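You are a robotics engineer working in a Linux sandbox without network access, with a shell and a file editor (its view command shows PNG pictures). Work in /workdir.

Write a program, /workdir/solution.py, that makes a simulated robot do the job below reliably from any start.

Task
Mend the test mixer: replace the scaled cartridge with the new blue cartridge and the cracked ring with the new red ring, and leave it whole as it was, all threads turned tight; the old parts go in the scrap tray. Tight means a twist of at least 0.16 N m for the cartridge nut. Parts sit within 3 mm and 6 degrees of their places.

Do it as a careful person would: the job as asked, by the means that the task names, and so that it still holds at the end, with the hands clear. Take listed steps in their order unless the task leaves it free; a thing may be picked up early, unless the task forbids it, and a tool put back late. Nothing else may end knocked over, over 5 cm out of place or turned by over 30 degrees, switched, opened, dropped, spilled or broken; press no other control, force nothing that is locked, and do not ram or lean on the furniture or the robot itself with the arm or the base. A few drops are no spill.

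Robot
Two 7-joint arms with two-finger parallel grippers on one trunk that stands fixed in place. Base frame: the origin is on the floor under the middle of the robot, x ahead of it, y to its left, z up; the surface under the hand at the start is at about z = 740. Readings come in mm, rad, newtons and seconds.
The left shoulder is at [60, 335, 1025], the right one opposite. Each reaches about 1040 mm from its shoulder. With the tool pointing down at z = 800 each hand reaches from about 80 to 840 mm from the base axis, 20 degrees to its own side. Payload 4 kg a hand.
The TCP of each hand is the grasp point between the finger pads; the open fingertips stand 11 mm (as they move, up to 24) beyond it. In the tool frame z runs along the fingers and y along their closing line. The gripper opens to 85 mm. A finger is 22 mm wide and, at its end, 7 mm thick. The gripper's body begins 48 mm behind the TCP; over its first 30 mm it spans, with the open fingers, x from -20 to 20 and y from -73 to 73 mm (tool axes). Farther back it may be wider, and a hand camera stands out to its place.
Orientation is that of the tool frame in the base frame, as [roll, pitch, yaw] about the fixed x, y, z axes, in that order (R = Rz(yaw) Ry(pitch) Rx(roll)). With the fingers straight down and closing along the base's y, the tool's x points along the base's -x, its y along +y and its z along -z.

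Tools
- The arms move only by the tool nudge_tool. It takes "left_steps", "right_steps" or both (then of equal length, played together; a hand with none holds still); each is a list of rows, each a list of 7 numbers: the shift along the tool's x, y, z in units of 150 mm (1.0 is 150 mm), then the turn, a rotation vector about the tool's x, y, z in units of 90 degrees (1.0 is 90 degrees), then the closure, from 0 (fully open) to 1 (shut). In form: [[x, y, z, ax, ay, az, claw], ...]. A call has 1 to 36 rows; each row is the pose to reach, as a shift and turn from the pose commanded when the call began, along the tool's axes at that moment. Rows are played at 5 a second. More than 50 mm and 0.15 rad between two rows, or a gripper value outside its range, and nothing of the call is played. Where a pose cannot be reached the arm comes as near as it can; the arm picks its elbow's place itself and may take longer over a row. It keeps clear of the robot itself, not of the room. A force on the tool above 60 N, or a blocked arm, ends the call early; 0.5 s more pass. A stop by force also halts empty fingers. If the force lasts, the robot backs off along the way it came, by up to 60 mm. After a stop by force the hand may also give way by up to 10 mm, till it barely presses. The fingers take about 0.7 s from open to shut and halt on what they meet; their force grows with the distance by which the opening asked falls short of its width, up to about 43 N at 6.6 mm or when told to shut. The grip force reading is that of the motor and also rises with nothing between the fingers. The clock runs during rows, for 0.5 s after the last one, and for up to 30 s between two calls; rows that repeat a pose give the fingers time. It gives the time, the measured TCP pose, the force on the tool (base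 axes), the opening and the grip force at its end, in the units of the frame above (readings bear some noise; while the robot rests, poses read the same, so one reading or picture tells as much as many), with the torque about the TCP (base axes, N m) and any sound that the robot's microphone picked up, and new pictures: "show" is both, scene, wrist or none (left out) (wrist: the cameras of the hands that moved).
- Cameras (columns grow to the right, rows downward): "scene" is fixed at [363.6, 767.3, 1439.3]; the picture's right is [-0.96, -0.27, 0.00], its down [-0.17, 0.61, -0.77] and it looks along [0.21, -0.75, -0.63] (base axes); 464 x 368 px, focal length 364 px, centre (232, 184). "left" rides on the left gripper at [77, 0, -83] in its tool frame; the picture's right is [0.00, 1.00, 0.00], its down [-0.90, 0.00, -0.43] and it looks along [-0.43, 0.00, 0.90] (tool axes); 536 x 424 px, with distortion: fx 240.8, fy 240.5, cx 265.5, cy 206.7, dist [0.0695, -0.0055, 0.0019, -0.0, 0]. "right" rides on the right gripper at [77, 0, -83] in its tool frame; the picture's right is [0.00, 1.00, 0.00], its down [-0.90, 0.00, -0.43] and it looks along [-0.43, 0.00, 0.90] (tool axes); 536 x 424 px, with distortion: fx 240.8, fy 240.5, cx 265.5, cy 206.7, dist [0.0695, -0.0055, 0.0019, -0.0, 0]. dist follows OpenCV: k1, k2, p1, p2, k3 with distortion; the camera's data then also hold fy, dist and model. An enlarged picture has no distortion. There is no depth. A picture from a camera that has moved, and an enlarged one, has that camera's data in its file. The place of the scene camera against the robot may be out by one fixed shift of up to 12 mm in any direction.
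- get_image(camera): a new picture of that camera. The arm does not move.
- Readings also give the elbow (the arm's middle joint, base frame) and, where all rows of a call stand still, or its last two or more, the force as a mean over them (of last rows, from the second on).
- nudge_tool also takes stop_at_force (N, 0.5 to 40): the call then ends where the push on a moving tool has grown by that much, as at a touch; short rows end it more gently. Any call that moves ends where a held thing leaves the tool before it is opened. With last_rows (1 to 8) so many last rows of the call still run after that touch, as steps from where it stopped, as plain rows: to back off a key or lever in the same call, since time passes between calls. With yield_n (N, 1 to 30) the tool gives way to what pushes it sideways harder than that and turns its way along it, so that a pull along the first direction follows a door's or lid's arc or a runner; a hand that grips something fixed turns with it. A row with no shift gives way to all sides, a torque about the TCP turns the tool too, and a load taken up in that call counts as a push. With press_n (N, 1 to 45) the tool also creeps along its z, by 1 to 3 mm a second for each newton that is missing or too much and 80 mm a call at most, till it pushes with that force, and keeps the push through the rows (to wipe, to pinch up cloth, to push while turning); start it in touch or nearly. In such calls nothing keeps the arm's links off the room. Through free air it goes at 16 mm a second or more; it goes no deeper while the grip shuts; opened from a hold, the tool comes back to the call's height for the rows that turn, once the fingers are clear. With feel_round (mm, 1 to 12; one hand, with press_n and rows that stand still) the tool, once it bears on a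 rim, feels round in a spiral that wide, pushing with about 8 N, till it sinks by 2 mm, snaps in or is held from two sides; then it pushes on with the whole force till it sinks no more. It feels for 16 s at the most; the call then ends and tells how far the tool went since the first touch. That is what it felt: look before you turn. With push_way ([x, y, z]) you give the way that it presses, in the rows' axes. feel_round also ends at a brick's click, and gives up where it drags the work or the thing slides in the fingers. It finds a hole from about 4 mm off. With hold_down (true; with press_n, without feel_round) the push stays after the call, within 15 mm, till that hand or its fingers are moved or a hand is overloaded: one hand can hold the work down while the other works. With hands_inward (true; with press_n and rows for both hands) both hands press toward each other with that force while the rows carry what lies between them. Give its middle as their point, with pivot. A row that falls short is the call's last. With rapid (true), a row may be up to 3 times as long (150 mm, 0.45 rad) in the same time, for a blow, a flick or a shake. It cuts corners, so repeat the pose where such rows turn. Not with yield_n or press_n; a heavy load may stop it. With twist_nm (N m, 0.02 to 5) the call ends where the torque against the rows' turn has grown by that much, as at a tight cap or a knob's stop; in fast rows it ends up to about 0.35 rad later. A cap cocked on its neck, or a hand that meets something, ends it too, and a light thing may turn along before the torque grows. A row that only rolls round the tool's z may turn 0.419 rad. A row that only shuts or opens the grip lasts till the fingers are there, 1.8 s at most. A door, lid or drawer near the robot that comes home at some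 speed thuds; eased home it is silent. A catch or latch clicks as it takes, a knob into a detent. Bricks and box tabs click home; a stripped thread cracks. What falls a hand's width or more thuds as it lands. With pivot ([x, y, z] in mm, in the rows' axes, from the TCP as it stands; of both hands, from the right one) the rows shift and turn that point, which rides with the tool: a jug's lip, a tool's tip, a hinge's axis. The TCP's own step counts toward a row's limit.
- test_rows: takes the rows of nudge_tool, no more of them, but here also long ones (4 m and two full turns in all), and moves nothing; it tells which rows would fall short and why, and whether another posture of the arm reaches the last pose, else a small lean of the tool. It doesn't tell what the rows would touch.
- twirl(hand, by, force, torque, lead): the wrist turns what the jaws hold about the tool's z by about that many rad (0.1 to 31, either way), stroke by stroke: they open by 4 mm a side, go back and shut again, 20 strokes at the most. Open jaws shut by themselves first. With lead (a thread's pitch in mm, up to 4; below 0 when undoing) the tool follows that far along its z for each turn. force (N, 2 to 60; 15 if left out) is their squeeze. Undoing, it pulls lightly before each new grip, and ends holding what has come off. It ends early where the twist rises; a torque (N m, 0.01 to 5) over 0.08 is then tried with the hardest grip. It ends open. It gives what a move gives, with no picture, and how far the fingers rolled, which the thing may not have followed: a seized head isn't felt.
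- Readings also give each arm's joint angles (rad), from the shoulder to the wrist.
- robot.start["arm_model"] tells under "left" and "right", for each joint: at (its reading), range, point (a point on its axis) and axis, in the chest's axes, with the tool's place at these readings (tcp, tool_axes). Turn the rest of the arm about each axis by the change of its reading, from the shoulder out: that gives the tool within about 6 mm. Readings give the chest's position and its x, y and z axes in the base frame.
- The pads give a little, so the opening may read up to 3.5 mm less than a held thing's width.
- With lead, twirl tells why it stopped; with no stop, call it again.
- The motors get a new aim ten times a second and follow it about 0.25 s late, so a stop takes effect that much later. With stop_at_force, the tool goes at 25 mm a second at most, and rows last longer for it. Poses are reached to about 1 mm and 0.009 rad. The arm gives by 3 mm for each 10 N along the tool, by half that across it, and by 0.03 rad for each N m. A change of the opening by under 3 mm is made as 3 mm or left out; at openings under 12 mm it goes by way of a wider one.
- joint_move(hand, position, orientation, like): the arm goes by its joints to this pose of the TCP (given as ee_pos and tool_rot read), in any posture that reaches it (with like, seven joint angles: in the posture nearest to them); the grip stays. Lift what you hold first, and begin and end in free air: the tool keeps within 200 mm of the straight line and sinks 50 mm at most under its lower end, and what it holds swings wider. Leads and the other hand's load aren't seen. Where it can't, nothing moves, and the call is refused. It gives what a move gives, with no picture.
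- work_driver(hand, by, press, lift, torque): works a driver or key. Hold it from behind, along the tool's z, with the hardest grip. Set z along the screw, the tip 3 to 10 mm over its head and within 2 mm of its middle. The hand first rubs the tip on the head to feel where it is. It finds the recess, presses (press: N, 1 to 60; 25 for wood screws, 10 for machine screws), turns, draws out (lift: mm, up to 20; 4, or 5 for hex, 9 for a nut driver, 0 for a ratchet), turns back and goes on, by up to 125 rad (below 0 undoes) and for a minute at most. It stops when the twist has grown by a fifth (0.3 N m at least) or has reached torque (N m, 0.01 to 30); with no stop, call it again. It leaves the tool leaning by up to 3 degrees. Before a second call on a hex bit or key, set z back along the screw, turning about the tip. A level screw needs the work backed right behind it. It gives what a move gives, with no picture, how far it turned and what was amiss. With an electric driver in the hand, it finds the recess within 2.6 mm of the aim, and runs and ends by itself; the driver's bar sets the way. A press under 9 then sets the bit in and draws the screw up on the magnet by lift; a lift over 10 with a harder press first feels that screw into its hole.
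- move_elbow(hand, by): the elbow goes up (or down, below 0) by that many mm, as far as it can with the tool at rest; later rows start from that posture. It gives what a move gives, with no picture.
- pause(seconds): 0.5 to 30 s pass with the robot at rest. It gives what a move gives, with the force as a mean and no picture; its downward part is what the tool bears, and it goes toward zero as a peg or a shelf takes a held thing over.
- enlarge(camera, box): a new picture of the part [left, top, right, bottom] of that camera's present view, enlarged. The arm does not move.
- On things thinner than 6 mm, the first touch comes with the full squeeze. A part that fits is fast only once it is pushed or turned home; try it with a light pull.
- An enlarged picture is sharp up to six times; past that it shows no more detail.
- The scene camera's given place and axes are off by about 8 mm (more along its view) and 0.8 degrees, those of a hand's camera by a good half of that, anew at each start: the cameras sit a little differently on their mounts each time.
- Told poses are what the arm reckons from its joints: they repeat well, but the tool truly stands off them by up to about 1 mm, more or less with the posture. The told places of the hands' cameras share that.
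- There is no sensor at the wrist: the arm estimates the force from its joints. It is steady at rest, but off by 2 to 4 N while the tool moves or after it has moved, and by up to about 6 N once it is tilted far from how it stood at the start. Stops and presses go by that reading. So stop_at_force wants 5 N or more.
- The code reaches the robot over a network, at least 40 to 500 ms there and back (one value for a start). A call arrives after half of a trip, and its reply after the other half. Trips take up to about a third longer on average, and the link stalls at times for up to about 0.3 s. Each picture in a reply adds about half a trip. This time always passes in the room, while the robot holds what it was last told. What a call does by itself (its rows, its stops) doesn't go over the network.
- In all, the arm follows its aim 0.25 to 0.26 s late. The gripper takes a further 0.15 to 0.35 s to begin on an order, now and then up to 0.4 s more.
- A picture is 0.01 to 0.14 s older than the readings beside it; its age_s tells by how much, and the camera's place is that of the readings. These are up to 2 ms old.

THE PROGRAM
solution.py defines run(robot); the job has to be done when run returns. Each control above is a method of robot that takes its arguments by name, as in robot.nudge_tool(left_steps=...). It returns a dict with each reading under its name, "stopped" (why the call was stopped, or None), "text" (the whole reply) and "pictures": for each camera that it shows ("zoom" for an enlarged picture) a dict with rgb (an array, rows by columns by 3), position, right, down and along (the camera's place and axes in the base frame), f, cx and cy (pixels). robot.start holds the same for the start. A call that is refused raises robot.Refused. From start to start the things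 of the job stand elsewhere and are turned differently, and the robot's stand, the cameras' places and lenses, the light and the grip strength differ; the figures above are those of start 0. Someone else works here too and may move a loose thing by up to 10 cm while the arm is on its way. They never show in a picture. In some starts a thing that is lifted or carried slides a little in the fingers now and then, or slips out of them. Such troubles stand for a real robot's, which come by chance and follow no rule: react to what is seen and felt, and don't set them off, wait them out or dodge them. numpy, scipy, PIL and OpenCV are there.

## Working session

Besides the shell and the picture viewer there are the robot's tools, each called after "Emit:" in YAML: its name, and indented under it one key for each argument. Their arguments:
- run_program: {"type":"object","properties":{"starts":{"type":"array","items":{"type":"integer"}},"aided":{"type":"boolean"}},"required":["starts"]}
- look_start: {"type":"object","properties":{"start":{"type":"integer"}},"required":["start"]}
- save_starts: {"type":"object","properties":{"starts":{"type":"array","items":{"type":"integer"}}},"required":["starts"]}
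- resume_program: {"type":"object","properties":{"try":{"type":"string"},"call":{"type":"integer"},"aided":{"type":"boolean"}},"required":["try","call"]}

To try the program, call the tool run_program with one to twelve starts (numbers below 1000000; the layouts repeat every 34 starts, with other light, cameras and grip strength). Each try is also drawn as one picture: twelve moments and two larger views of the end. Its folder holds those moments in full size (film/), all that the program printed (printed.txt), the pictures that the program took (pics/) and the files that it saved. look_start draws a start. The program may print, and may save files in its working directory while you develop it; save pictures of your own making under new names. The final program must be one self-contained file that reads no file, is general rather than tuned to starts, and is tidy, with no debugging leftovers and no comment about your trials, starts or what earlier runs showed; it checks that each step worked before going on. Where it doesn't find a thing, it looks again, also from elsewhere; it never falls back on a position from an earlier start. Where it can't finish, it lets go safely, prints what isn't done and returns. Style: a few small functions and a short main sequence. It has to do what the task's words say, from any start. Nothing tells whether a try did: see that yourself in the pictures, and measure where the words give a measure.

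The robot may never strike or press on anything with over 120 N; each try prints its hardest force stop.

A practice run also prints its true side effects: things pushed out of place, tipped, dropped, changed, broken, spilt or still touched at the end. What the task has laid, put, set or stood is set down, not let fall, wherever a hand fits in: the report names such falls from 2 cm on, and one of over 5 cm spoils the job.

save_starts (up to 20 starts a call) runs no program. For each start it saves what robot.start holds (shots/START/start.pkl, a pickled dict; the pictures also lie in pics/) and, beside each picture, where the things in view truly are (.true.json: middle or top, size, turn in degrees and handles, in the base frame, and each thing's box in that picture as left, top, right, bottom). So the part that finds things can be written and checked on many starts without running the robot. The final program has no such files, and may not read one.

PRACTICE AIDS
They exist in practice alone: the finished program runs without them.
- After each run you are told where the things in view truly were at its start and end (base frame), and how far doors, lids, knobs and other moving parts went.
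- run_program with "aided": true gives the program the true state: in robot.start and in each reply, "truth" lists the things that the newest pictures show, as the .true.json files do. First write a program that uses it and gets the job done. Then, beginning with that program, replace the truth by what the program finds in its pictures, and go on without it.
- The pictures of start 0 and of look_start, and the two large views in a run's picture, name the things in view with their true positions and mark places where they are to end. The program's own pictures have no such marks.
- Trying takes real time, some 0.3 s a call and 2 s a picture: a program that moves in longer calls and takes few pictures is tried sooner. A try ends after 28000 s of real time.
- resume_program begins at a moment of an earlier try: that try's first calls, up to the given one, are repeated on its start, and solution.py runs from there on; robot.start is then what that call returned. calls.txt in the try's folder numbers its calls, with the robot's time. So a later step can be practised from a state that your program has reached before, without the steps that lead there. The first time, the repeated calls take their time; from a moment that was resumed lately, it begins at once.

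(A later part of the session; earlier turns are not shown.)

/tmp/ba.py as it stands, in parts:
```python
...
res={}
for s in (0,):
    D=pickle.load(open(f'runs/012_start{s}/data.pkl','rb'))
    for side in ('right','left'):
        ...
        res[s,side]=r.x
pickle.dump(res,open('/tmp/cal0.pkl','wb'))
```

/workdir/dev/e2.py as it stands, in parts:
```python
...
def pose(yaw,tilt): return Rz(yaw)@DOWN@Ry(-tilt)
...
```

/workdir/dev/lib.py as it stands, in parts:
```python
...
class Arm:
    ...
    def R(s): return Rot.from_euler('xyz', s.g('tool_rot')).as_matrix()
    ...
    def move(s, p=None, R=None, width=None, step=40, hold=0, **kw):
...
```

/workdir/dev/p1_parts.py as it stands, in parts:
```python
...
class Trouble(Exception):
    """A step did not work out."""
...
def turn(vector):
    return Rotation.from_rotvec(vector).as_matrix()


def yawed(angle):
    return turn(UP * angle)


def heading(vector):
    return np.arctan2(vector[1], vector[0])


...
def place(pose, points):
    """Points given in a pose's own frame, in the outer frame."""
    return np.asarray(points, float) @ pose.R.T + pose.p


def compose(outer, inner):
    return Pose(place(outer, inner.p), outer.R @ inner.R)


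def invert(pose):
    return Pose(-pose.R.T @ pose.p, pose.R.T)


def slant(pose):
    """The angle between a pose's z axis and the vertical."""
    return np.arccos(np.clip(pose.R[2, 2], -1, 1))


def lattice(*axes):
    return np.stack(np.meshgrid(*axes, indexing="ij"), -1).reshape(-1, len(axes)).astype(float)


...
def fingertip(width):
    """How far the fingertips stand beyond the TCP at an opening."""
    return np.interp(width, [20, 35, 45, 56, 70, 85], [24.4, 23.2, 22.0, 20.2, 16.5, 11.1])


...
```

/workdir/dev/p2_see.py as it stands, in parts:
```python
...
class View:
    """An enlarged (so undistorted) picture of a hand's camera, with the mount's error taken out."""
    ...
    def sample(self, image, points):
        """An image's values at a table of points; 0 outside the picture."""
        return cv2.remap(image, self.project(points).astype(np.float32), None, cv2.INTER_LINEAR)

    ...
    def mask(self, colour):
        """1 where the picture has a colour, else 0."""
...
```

View /tmp/a.png

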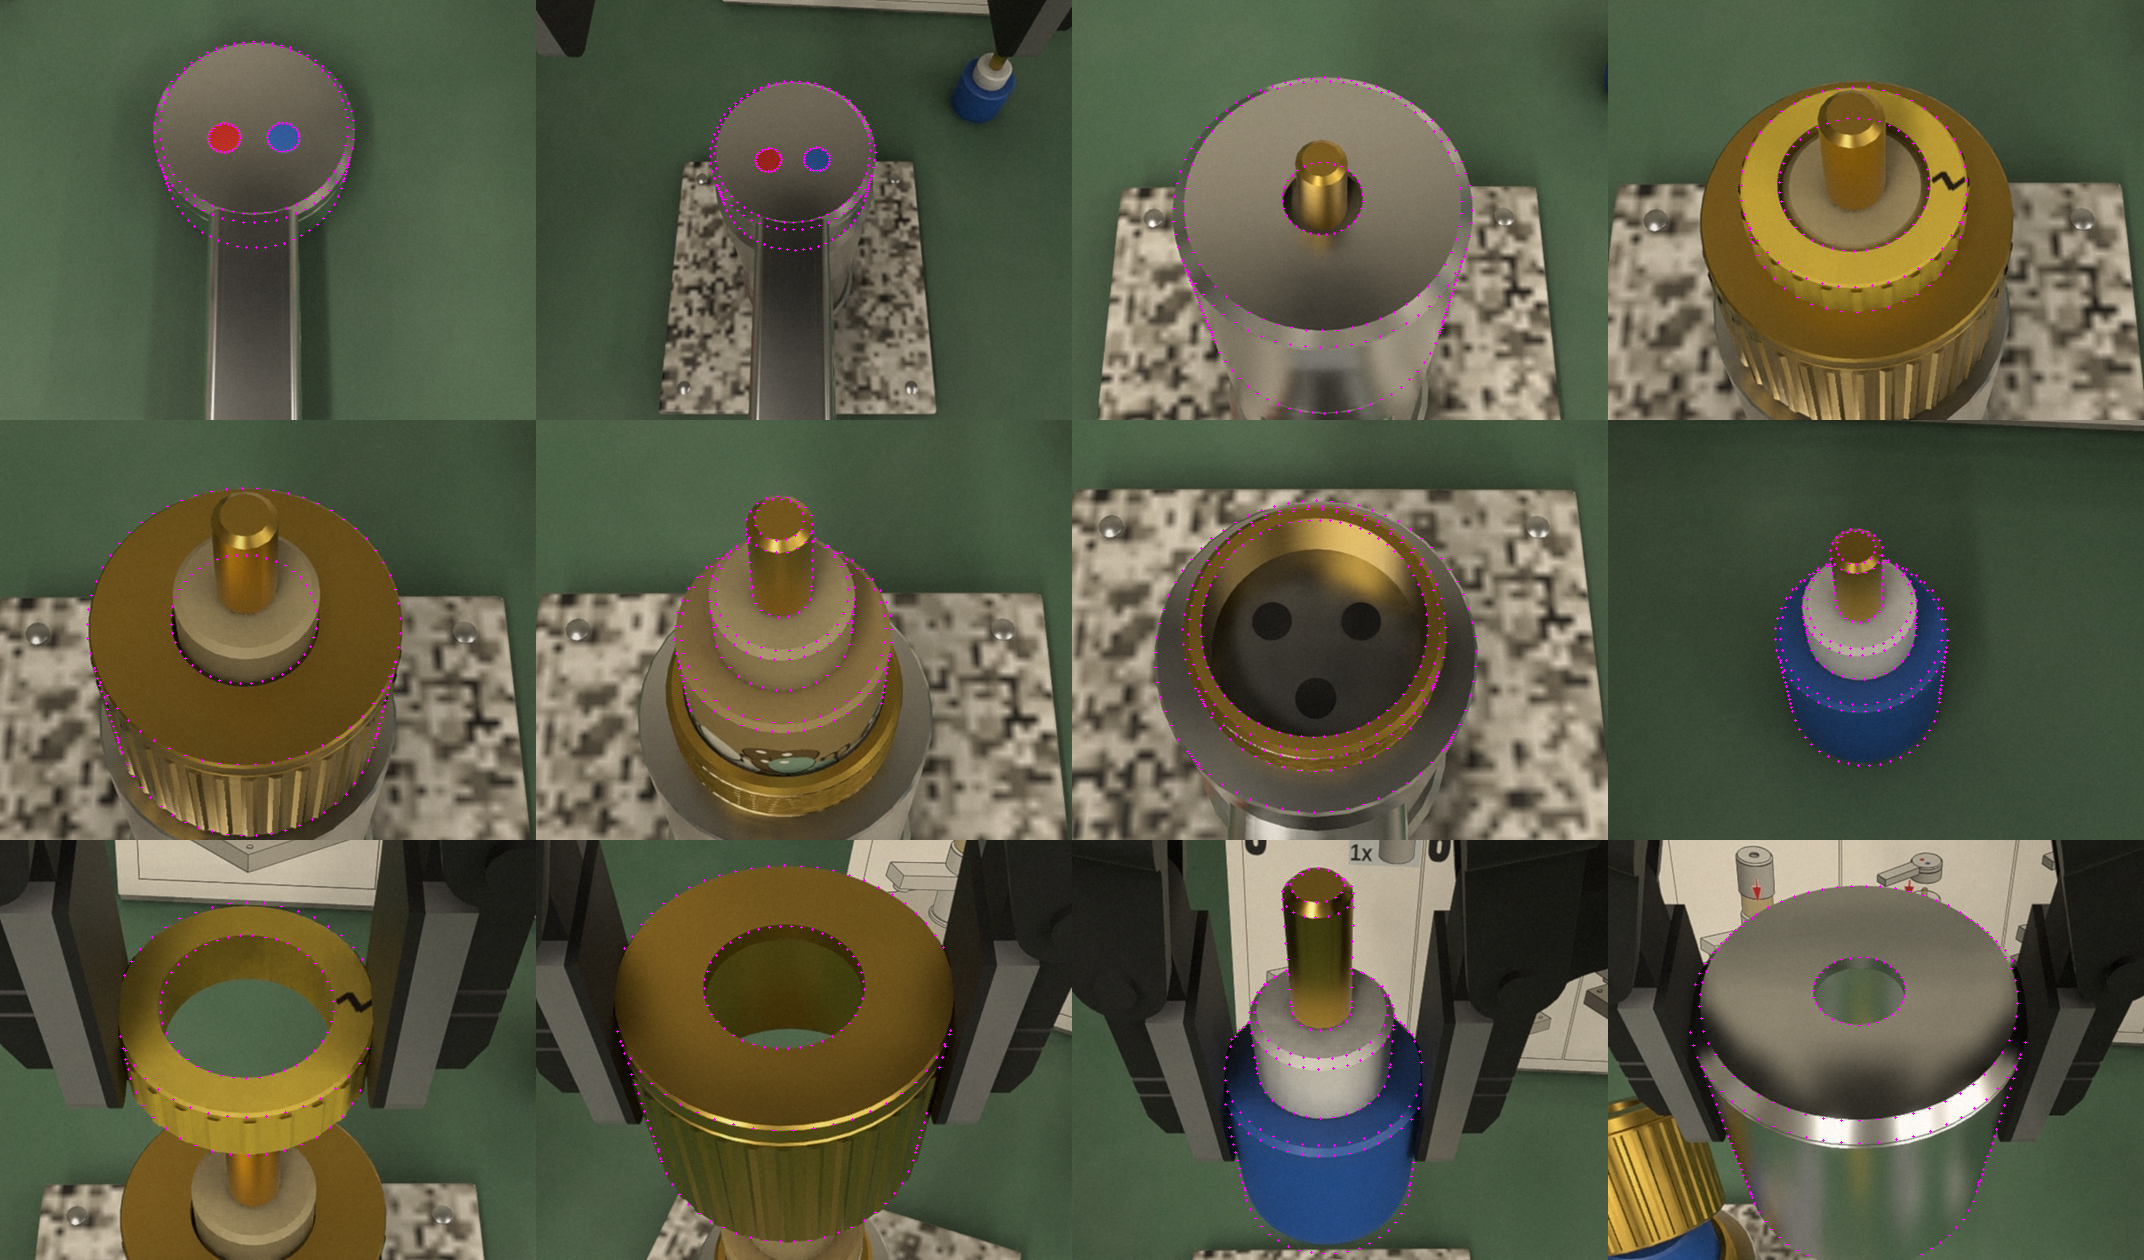

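```bash
cd /workdir; df -h . | tail -1; cat > /tmp/t2.py <<'E'
import pickle
exec(open('dev/p1_parts.py').read()+open('dev/p2_see.py').read())
from PIL import Image
np.set_printoptions(suppress=True,precision=2,linewidth=200)
ims=[]
for s in range(34):
    d=pickle.load(open(f'shots/{s}/start.pkl','rb'))
    print(s,d['left_ee_pos'],d['right_ee_pos'],d['chest position'],d['left_tool_rot'],d['right_tool_rot']) if s%4==0 else 0
    for side in ('left','right'):
        pic=d['pictures'][side]; v=View(pic,np.zeros(6),None,85)
        m=np.zeros_like(v.rgb)
        for c,col in (('green',(0,120,0)),('tan',(200,170,130)),('brass',(255,200,0)),('red',(255,0,0)),('blue',(0,80,255))):
            m[v.mask(c)>0]=col
        ims.append(cv2.resize(np.hstack([v.rgb[::-1,::-1],m[::-1,::-1]]),None,fx=.5,fy=.5,interpolation=cv2.INTER_AREA))
for k in range(2):
    Image.fromarray(np.vstack([np.hstack(ims[i:i+4]) for i in range(32*k,32*k+32,4)])).save(f'/tmp/m{k}.png')
E
python3 /tmp/t2.py
```

```text
/dev/vda        252G  1.7G   80G   3% /
0 [427.1, 169.3, 1107.1] [358.0, -115.6, 1179.6] [0.0, -0.1, 1024.7] [-3.141, 0.0, 3.141] [-3.142, 0.002, -3.14]
4 [433.3, 153.8, 1104.2] [408.4, -210.9, 1095.5] [-0.1, 0.1, 1024.8] [3.142, 0.0, -3.138] [3.141, 0.0, -3.14]
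8 [426.3, 172.3, 1145.6] [343.8, -154.0, 1179.2] [-0.1, 0.2, 1024.6] [3.141, 0.0, -3.141] [3.141, -0.002, 3.14]
12 [447.1, 105.7, 1122.8] [450.5, -303.2, 1114.2] [-0.0, 0.1, 1024.6] [-3.14, 0.0, 3.14] [-3.14, 0.002, -3.14]
16 [382.9, 254.1, 1112.5] [449.3, -95.9, 1081.4] [-0.1, 0.0, 1024.8] [-3.142, 0.0, -3.141] [-3.141, 0.0, -3.141]
20 [419.0, 189.2, 1110.5] [442.7, -123.8, 1100.3] [0.0, 0.1, 1024.7] [3.14, 0.0, 3.141] [-3.142, 0.0, 3.141]
24 [423.4, 178.6, 1100.6] [456.5, -295.8, 1105.3] [0.1, -0.1, 1024.8] [-3.141, -0.002, 3.141] [3.141, 0.002, -3.141]
28 [407.9, 210.6, 1125.6] [346.8, -145.5, 1164.9] [-0.2, -0.0, 1024.6] [-3.141, -0.002, 3.14] [-3.138, -0.004, -3.138]
32 [390.6, 243.0, 1175.1] [354.8, -124.5, 1187.4] [-0.0, -0.0, 1024.8] [3.142, 0.002, -3.14] [-3.142, 0.0, -3.14]
```

View /tmp/m0.png

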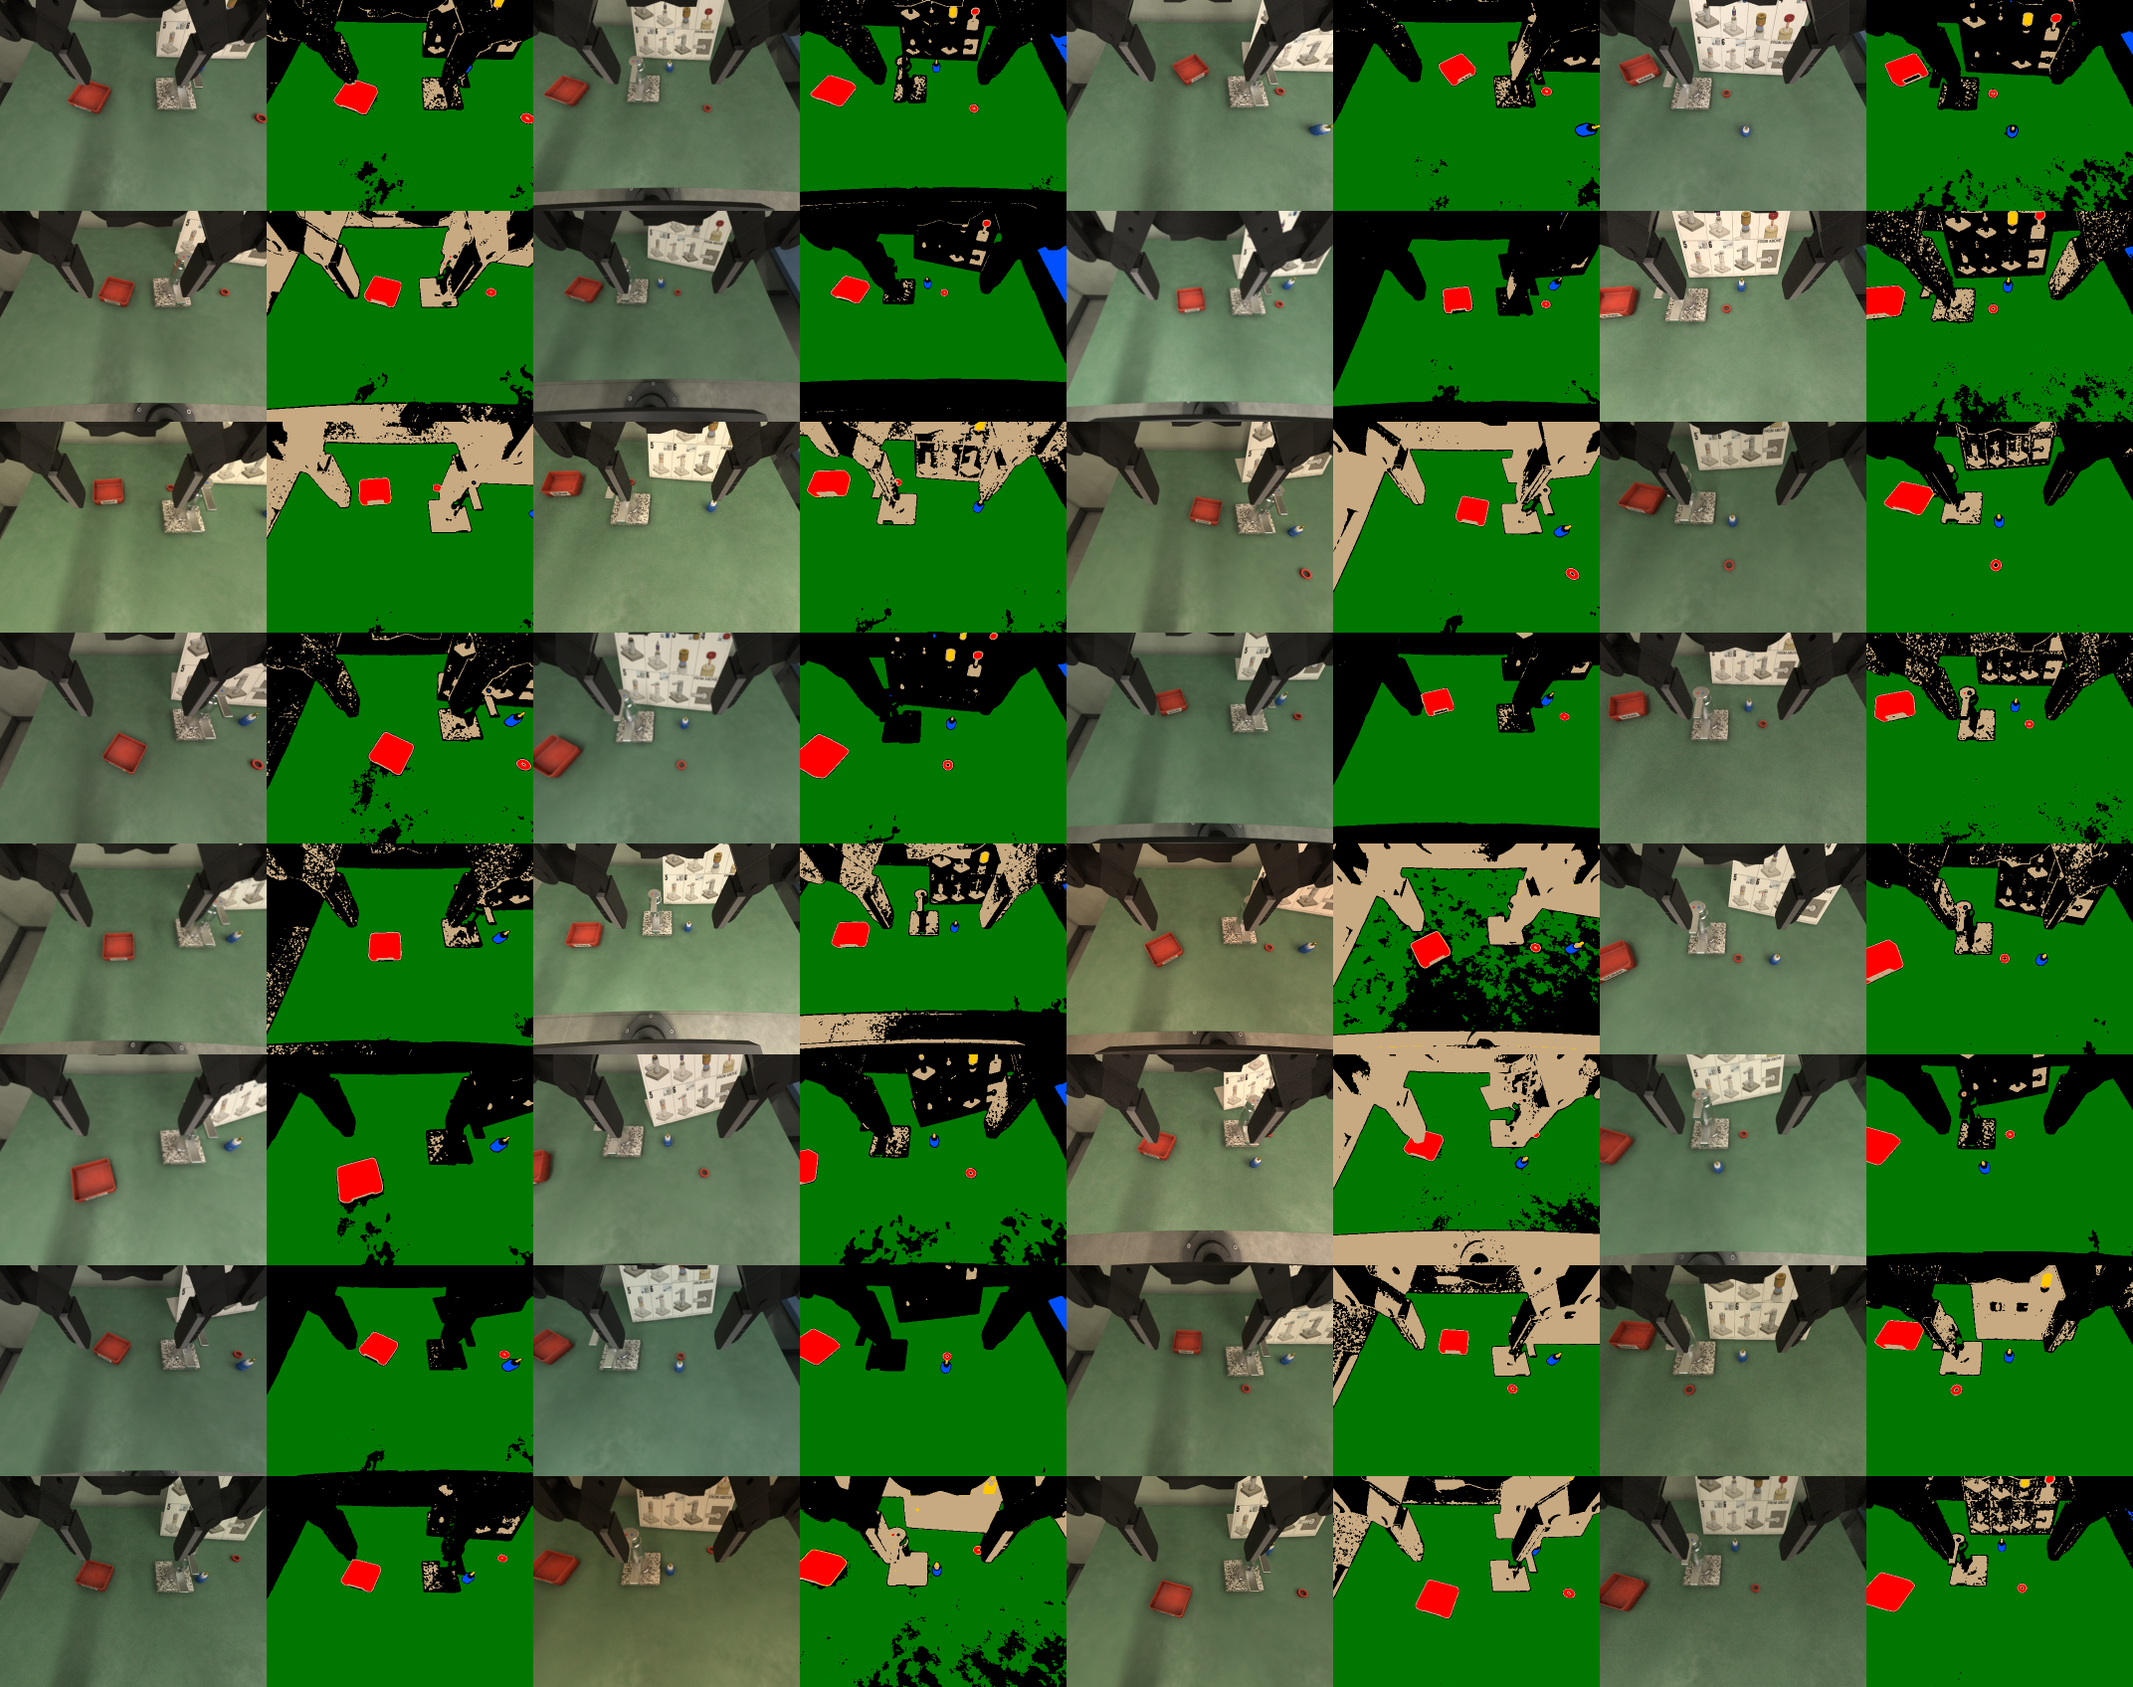

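```bash
cd /workdir; cat > /tmp/t3.py <<'E'
import pickle,json
import numpy as np,cv2
np.set_printoptions(suppress=True,precision=2,linewidth=200)
out=[]
for s in range(34):
    d=pickle.load(open(f'shots/{s}/start.pkl','rb'))
    for side in ('left','right'):
        im=cv2.GaussianBlur(d['pictures'][side]['rgb'].astype(np.float32),(0,0),1.0)+2
        ch=np.log(im[...,[0,2]]/im[...,1:2])
        t=np.median(ch[60:260,100:440].reshape(-1,2),0); gl=np.median(im[60:260,100:440,1])
        low=im[300:,200:340].reshape(-1,3); paper=low[low[:,1]>np.percentile(low[:,1],75)]
        p=np.median(np.log(paper[:,[0,2]]/paper[:,1:2]),0)
        g=(ch[60:200,100:440]-t).reshape(-1,2)
        out.append([*t,gl,*p,np.median(paper[:,1])/gl,*(p-t),*np.percentile(g.sum(1),[2,98])])
out=np.array(out)
print(np.percentile(out,[0,5,25,50,75,95,100],axis=0))
print(out[1::2][:20])
E
python3 /tmp/t3.py; python3 - <<'E'
import pickle
from PIL import Image
import numpy as np
D=pickle.load(open('/workdir/runs/011_start8/data.pkl','rb'))
print([(d['tag'],d['side'],d['pic']['rgb'].shape,d['p']) for d in D if d['tag']!='dots'])
E
```

```text
[[ -0.27  -0.45  95.6   -0.27  -0.41   0.85  -0.03  -0.03  -0.07   0.05]
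 [ -0.25  -0.36  99.42  -0.25  -0.35   0.86  -0.03  -0.02  -0.06   0.06]
 [ -0.23  -0.31 106.87  -0.07  -0.27   0.91   0.15   0.07  -0.05   0.07]
 [ -0.2   -0.29 117.82   0.02  -0.16   1.46   0.23   0.14  -0.05   0.07]
 [ -0.18  -0.26 129.76   0.06  -0.12   1.79   0.26   0.16  -0.05   0.38]
 [ -0.15  -0.23 144.92   0.08  -0.08   1.87   0.27   0.18  -0.04   1.15]
 [ -0.07  -0.21 149.93   0.16  -0.03   1.93   0.27   0.19  -0.04   1.17]]
[[ -0.21  -0.28 112.84   0.06  -0.12   1.8    0.27   0.16  -0.05   0.06]
 [ -0.2   -0.25 120.2    0.06  -0.08   1.93   0.26   0.17  -0.06   0.08]
 [ -0.22  -0.28 106.9    0.04  -0.12   1.76   0.27   0.16  -0.04   0.41]
 [ -0.18  -0.28 142.41   0.06  -0.1    1.7    0.23   0.17  -0.05   0.05]
 [ -0.17  -0.34 140.7    0.06  -0.16   1.7    0.24   0.18  -0.06   0.07]
 [ -0.2   -0.32 109.23   0.06  -0.15   1.69   0.26   0.16  -0.05   0.07]
 [ -0.23  -0.25 119.9    0.03  -0.09   1.74   0.27   0.16  -0.05   0.07]
 [ -0.18  -0.29 111.09   0.08  -0.13   1.81   0.26   0.16  -0.05   0.06]
 [ -0.19  -0.31 147.08   0.05  -0.13   1.59   0.24   0.18  -0.05   0.41]
 [ -0.19  -0.3  122.02   0.07  -0.14   1.79   0.26   0.16  -0.04   0.06]
 [ -0.19  -0.27 125.06   0.06  -0.1    1.76   0.25   0.18  -0.05   0.08]
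 [ -0.23  -0.3  123.13   0.04  -0.13   1.8    0.27   0.17  -0.04   0.09]
 [ -0.27  -0.23 115.58  -0.    -0.08   1.75   0.27   0.15  -0.06   0.06]
 [ -0.19  -0.34 106.39   0.07  -0.18   1.86   0.26   0.17  -0.07   0.06]
 [ -0.1   -0.45 101.99   0.16  -0.27   1.6    0.26   0.17  -0.06   0.06]
 [ -0.21  -0.32 100.45   0.06  -0.16   1.79   0.27   0.17  -0.06   0.07]
 [ -0.23  -0.23 148.5    0.    -0.04   1.72   0.23   0.19  -0.05   0.07]
 [ -0.23  -0.27 124.35   0.03  -0.1    1.8    0.27   0.17  -0.04   0.12]
 [ -0.18  -0.36 114.16   0.08  -0.19   1.79   0.26   0.16  -0.05   0.07]
 [ -0.19  -0.3  101.99   0.08  -0.14   1.77   0.27   0.16  -0.04   0.07]]
[('survey', 'right', (424, 536, 3), array([ 470.1, -230.7, 1080.7])), ('survey', 'left', (424, 536, 3), array([ 469.9,  230.1, 1080.3])), ('fingers', 'right', (421, 536, 3), array([ 399.7, -379.9, 1079.8])), ('fingers', 'right', (421, 536, 3), array([ 399.7, -379.9, 1079.8])), ('fingers', 'right', (421, 536, 3), array([ 399.7, -379.9, 1079.8])), ('fingers', 'left', (421, 536, 3), array([ 400. ,  379.4, 1079.5])), ('fingers', 'left', (421, 536, 3), array([ 400. ,  379.4, 1079.5])), ('fingers', 'left', (421, 536, 3), array([ 400. ,  379.4, 1079.5]))]
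```

```bash
cd /workdir; cat > /tmp/t4.py <<'E'
import pickle
exec(open('/tmp/ba.py').read().replace("for s in (0,):","for s in (2,3,8,13,21,30):").replace("012_start","011_start").replace("cal0.pkl","cal11.pkl"))
exec(open('dev/p1_parts.py').read()+open('dev/p2_see.py').read())
ims=[]
for s in (8,21):
  D=pickle.load(open(f'runs/011_start{s}/data.pkl','rb'))
  for side in ('right','left'):
    V=[d for d in D if d['tag']=='dots' and d['side']==side]
    ims+= [d['pic']['rgb'][:420][::-1,::-1] for d in V][:1]
    d=[d for d in D if d['tag']=='survey' and d['side']==side][0]
    pic=dict(d['pic']); K=np.array([[pic['f'],0,pic['cx']],[0,pic['fy'],pic['cy']],[0,0,1]])
    pic['rgb']=cv2.undistort(pic['rgb'],K,np.array(pic['dist']))
    v=View(pic,res[s,side][:6],None,85); M=V[0]['M']
    g=lattice(np.arange(105,-105,-.5),np.arange(134,-134,-.5),[0]).reshape(420,536,3)+[M[0],M[1],755]
    im=v.sample(v.rgb,g).copy()
    cv2.rectangle(im,(268-140,210-140),(268+140,210+140),(255,0,255),1)
    ims.append(im)
Image.fromarray(np.vstack([np.hstack(ims[i:i+4]) for i in (0,4)])).save('/tmp/a.png')
E
python3 /tmp/t4.py
```

```text
2 right 6 t [ 2.46 -4.41 -5.47] w [-0.21  0.17  0.23] mid-M [-3.69  0.53  0.98] d [ 0.02 15.02  0.05] rms 0.04
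2 left 6 t [3.25 0.62 0.39] w [-0.25 -0.26  0.44] mid-M [-4.14  0.44  0.98] d [-0.05 14.98 -0.01] rms 0.17
3 right 6 t [ 0.48  5.37 10.91] w [ 0.02 -0.2   0.22] mid-M [-5.05 -0.46  1.73] d [-0.01 14.99 -0.  ] rms 0.09
3 left 6 t [-0.98  0.97 -8.71] w [-0.15 -0.14  0.14] mid-M [-2.94  0.76 -0.41] d [-0.03 14.98 -0.  ] rms 0.07
8 right 6 t [ 2.37 -0.37 -1.72] w [ 0.06 -0.16 -0.1 ] mid-M [-4.8  -1.76  0.5 ] d [-0.   14.96 -0.07] rms 0.06
8 left 6 t [ 0.94 -1.36 -0.12] w [-0.07  0.09 -0.35] mid-M [-4.59  0.54  0.96] d [ 0.05 14.99 -0.01] rms 0.07
13 right 6 t [-1.32  1.66 -0.39] w [-0.22 -0.07  0.11] mid-M [-4.09 -0.32  1.07] d [-0.05 14.96 -0.01] rms 0.12
13 left 6 t [-0.07 -1.56 -6.41] w [ 0.05 -0.07  0.03] mid-M [-3.53  0.23  1.77] d [-0.01 15.01  0.  ] rms 0.17
21 right 6 t [ 3.14 -4.37 12.27] w [-0.18 -0.29  0.2 ] mid-M [-3.86 -0.35  1.09] d [-0.   14.98 -0.04] rms 0.13
21 left 6 t [0.04 2.81 1.39] w [0.2  0.12 0.03] mid-M [-4.67 -0.78  0.79] d [-0.01 14.99 -0.04] rms 0.06
30 right 6 t [ 0.51  0.34 -0.87] w [-0.24 -0.07  0.51] mid-M [-5.37  1.21  0.94] d [-0.04 14.96  0.01] rms 0.11
30 left 6 t [ 2.93  1.3  11.82] w [ 0.02  0.12 -0.31] mid-M [-3.44 -0.16  0.61] d [ 0.05 15.    0.04] rms 0.08
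```

View /tmp/a.png

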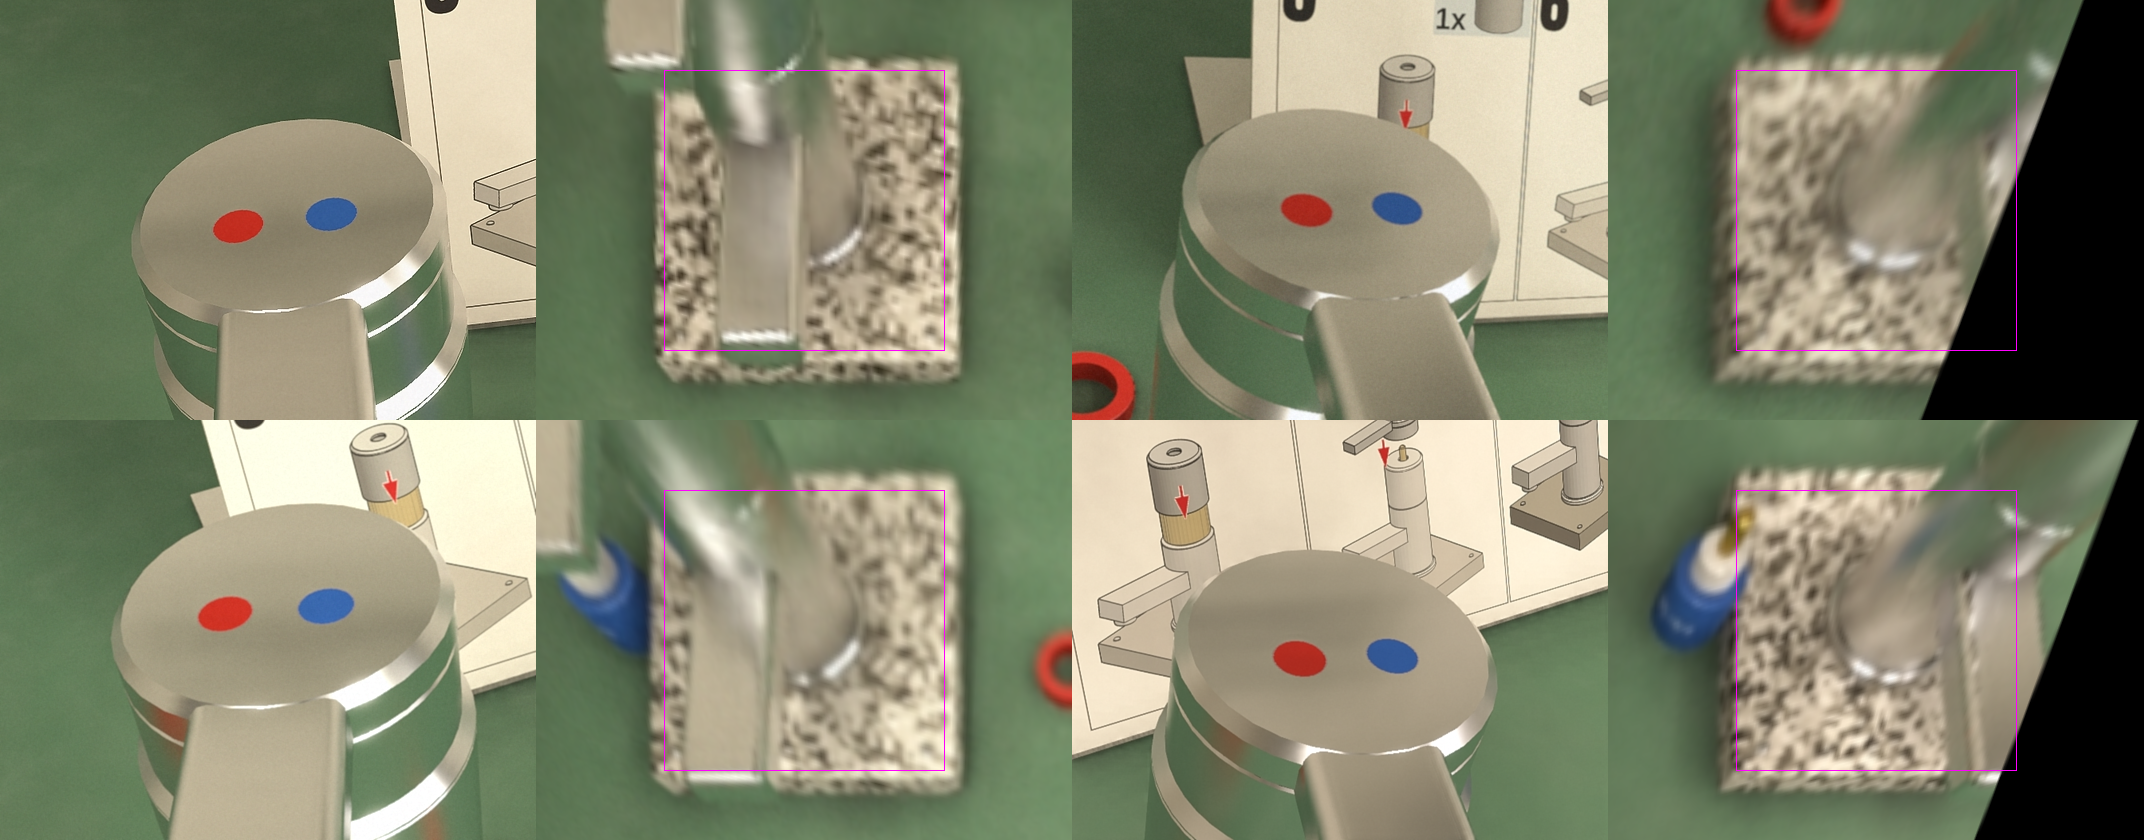

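```bash
cd /workdir; cat > dev/p3_hand.py <<'E'


# ---------------------------------------------------------------- the hands

DOWN = np.diag([-1.0, 1.0, -1.0])  # the tool's axes with the fingers straight down
WRIST, UPPER_ARM, FOREARM, REACH = 309.5, 420.0, 315.0, 726.0
FULL_WIDTH = 85.0


def hand_points(width):
    """Points on the hand's outside at an opening, in the tool frame."""
    half, tip = width / 2, fingertip(width)
    side = np.vstack([lattice([-11, -4, 4, 11], [half, half + 7], [tip]),
                      lattice([-11, 0, 11], [half + 14], [tip - 15]),
                      lattice([-20, 0, 20], [half + 10, half + 22, half + 34], [tip - 40]),
                      lattice([-22, 0, 22], [5, 25, 50, 75], [-46]),
                      lattice([-58, -40, -20, 0, 20, 40], [0, 25, 45], [-65, -120, -180]),
                      lattice([60, 80, 100], [0, 26], [-70, -120]),
                      lattice([60, 84], [25, 48], [-106, -180])])
    return np.vstack([side, side * [1, -1, 1]])


class Hand:
    """One arm with its gripper and camera.

    Its orientations are told by a tilt (a rotation vector from straight down) and a roll (0 with
    the camera toward the shoulder). The last joint lets the roll run from about 0 to a full turn.
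    """

    def __init__(self, robot, side):
        self.robot, self.side, self.sign = robot, side, {"right": 1, "left": -1}[side]
        self.shoulder = np.array([60.0, -335.0 * self.sign, 1025.0])
        self.lens = robot.start["pictures"][side]
        self.gains = table_gains(self.lens["rgb"])
        self.error = np.zeros(6)  # of the camera's mount: shift and turn
        self.opening, self.part, self.grip = FULL_WIDTH, None, None  # grip: the held part's pose in the tool frame
        self.read(robot.start)
        self.mount = compose(invert(self.pose), camera_pose(self.lens))

    def read(self, reply):
        rotation = Rotation.from_euler("xyz", reply[f"{self.side}_tool_rot"])
        self.pose = Pose(np.array(reply[f"{self.side}_ee_pos"], float), rotation.as_matrix())
        self.width = reply[f"{self.side}_gripper_width"]
        self.last_joint = reply[f"{self.side}_joint angles"][-1]
        self.stopped = reply["stopped"] or ""

    def posed(self, position, tilt, roll):
        yaw = heading(position - self.shoulder) - self.sign * roll
        return Pose(np.asarray(position, float), turn(tilt) @ yawed(yaw) @ DOWN)

    def angles(self, tool):
        """The tilt and roll of a pose of the tool."""
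        axis = np.array([tool.R[1, 2], -tool.R[0, 2], 0.0])
        tilt = axis / max(np.linalg.norm(axis), 1e-9) * (np.pi - slant(tool))
        yaw = heading(turn(-tilt) @ -tool.R[:, 0])
        return tilt, self.sign * (heading(tool.p - self.shoulder) - yaw) % (2 * np.pi)

    def stretch(self, tool):
        """The way from the shoulder to the wrist."""
        return tool.p - WRIST * tool.R[:, 2] - self.shoulder

    def strain(self, tool):
        """How awkward a pose of the tool is; infinite where the arm can't take it."""
        way = self.stretch(tool)
        length = np.linalg.norm(way)
        tilt, roll = self.angles(tool)
        if not 300 < length <= REACH or not 0.28 < roll < 2 * np.pi - 0.28:
            return np.inf
        bend = np.arccos((length ** 2 + FOREARM ** 2 - UPPER_ARM ** 2) / (2 * length * FOREARM))
        rise, bearing = np.arcsin(way[2] / length) - bend, heading(way)
        forearm = [np.cos(rise) * np.cos(bearing), np.cos(rise) * np.sin(bearing), np.sin(rise)]
        if np.arccos(forearm @ tool.R[:, 2]) > 2.0:
            return np.inf
        return 6 * np.linalg.norm(tilt) + 0.1 * abs(roll - 0.7) + length / REACH

    def within_reach(self, tool):
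        """A pose of the tool, leant toward the shoulder as far as the arm's length asks for."""
        axis = np.cross(tool.p - self.shoulder, UP)
        for _ in range(80):
            if np.linalg.norm(self.stretch(tool)) > REACH:
                tool = Pose(tool.p, turn(0.01 * axis / np.linalg.norm(axis)) @ tool.R)
        return tool

    def path(self, goal, step):
        """Poses from the tool's own to a goal, rolling the way that the last joint allows."""
        (tilt, roll), (goal_tilt, goal_roll) = self.angles(self.pose), self.angles(goal)
        roll = nearest_angle(roll, np.pi - self.sign * self.last_joint * JOINT_SENSE[self.side])
        if not 0.25 < goal_roll < 2 * np.pi - 0.25:
            goal_roll = nearest_angle(goal_roll, np.clip(roll, 1, 2 * np.pi - 1))
        start, end = np.r_[self.pose.p, tilt, roll], np.r_[goal.p, goal_tilt, goal_roll]
        for count in itertools.count(max(1, int(np.ceil(np.linalg.norm(goal.p - self.pose.p) / step)))):
            poses = [self.within_reach(self.posed(s[:3], s[3:6], s[6])) for s in np.linspace(start, end, count + 1)[1:]]
            if count > 70 or all(gap(a, b)[1] < 0.13 for a, b in zip([self.pose] + poses, poses)):
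                return poses

    def play(self, poses, **options):
        """Play poses as rows; tells whether the call ended early."""
        steps = [compose(invert(self.pose), pose) for pose in poses]
        rows = [[*(step.p / 150).tolist(), *(Rotation.from_matrix(step.R).as_rotvec() / (np.pi / 2)).tolist(),
                 float(1 - self.opening / FULL_WIDTH)] for step in steps]
        self.read(self.robot.nudge_tool(**{f"{self.side}_steps": rows}, **options))
        if self.part and ("held thing" in self.stopped or self.width < 2 * self.part.radius - 8):
            self.lose()
        return bool(self.stopped)

    def lose(self):
        part, self.part = self.part, None
        part.pose = Pose(np.r_[place(self.pose, self.grip.p)[:2], TABLE], np.eye(3))
        raise Trouble(f"the {part.name} slipped out of the fingers")

    def glide(self, goal, step=40.0):
        """Go to a pose through free air."""
        poses = self.path(goal, step)
        for first in range(0, len(poses), 22):
            if self.play(poses[first:first + 22] + poses[-1:] * (first + 22 >= len(poses))):
                raise Trouble(f"the {self.side} arm was stopped: {self.stopped}")
        if gap(self.pose, poses[-1])[0] > 8:
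            raise Trouble(f"the {self.side} arm fell short")

    def settle(self, goal):
        """Go to a pose nearby as exactly as the arm can."""
        for _ in range(3):
            shift, angle = gap(self.pose, goal)
            if shift > 0.3 or angle > 0.004:
                self.glide(goal, 15)

    def feel(self, goal, force=7.0):
        """Go slowly to a pose nearby; tells whether a touch ended the move."""
        return self.play(self.path(goal, max(2.5, gap(self.pose, goal)[0] / 30)), stop_at_force=force)

    def set_opening(self, width):
        self.opening = min(width, FULL_WIDTH)
        self.play([self.pose] * 2)

    def twirl(self, **options):
        """Turn what the jaws hold; tells why that stopped."""
        self.read(self.robot.twirl(hand=self.side, **options))
        return self.stopped

    def look(self, point=None, radius=0.0):
        """A view of a point and what lies within a radius of it; without one, the camera's whole view."""
        size = np.array(self.lens["rgb"].shape[1::-1], float)
        half, middle = size / 2, size / 2
        if point is not None:
            d = place(invert(compose(self.pose, self.mount)), point) - self.error[:3]
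            flat = d[:2] / max(d[2], 1.0)
            k1, k2 = self.lens.get("dist", (0, 0))[:2]
            bent = flat * (1 + k1 * (flat @ flat) + k2 * (flat @ flat) ** 2)
            half = size / size[1] * np.clip(self.lens["f"] * radius / max(d[2], 1.0), 36, size[1] / 2)
            middle = np.clip(self.lens["f"] * bent + [self.lens["cx"], self.lens["cy"]], half, size - half)
        reply = self.robot.enlarge(camera=self.side, box=[int(x) for x in np.r_[middle - half, middle + half]])
        return View(reply["pictures"]["zoom"], self)
E
python3 - <<'E'
import pickle,numpy as np
for s in (2,8):
  for d in pickle.load(open(f'/workdir/runs/011_start{s}/data.pkl','rb')):
    if d['tag']=='dots': print(d['side'],np.round(d['q'],2))
E
```

```text
right [ 0.55  0.67 -0.    1.18  0.01  0.84  2.74]
right [ 0.64  0.51  0.26  1.43 -0.25  0.78  1.79]
right [ 0.78  0.63  0.57  1.34 -0.54  0.85  0.6 ]
right [ 0.41  0.4  -0.27  1.98 -0.81 -0.2   0.96]
right [ 0.44  0.52 -0.09  1.74 -0.03 -0.01  1.73]
right [ 0.26  0.48 -0.4   1.47  0.36  0.53  2.51]
left [ 0.15  0.6  -0.48  1.37  0.42  0.79  2.45]
left [ 0.24  0.6  -0.24  1.13  0.15  0.97  1.52]
left [ 0.57  0.47  0.12  1.57 -0.05  0.66  0.13]
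left [ 0.04  0.32 -0.34  2.09 -0.1  -0.15  0.36]
left [ 0.48  0.46  0.16  2.08  0.39 -0.33  1.28]
left [-0.23  0.51 -0.92  1.61  0.8   0.6   2.16]
right [ 0.39  0.51  0.06  1.45 -0.06  0.73  2.8 ]
right [ 0.55  0.37  0.38  1.66 -0.3   0.71  1.86]
right [ 0.7   0.5   0.67  1.61 -0.59  0.75  0.71]
right [-0.06  0.32 -0.61  2.17 -0.86 -0.33  1.02]
right [ 0.14  0.41 -0.21  1.96 -0.21 -0.13  1.93]
right [ 0.03  0.34 -0.37  1.68  0.22  0.45  2.61]
left [ 0.42  0.77 -0.42  1.04  0.39  0.94  2.53]
left [ 0.49  0.81 -0.17  0.73  0.12  1.16  1.54]
left [ 0.74  0.63  0.14  1.28 -0.09  0.78  0.16]
left [ 0.37  0.44 -0.2   1.87 -0.16 -0.06  0.4 ]
left [ 0.61  0.58  0.09  1.83  0.52 -0.19  1.14]
left [ 0.11  0.65 -0.83  1.35  0.82  0.7   2.22]
```

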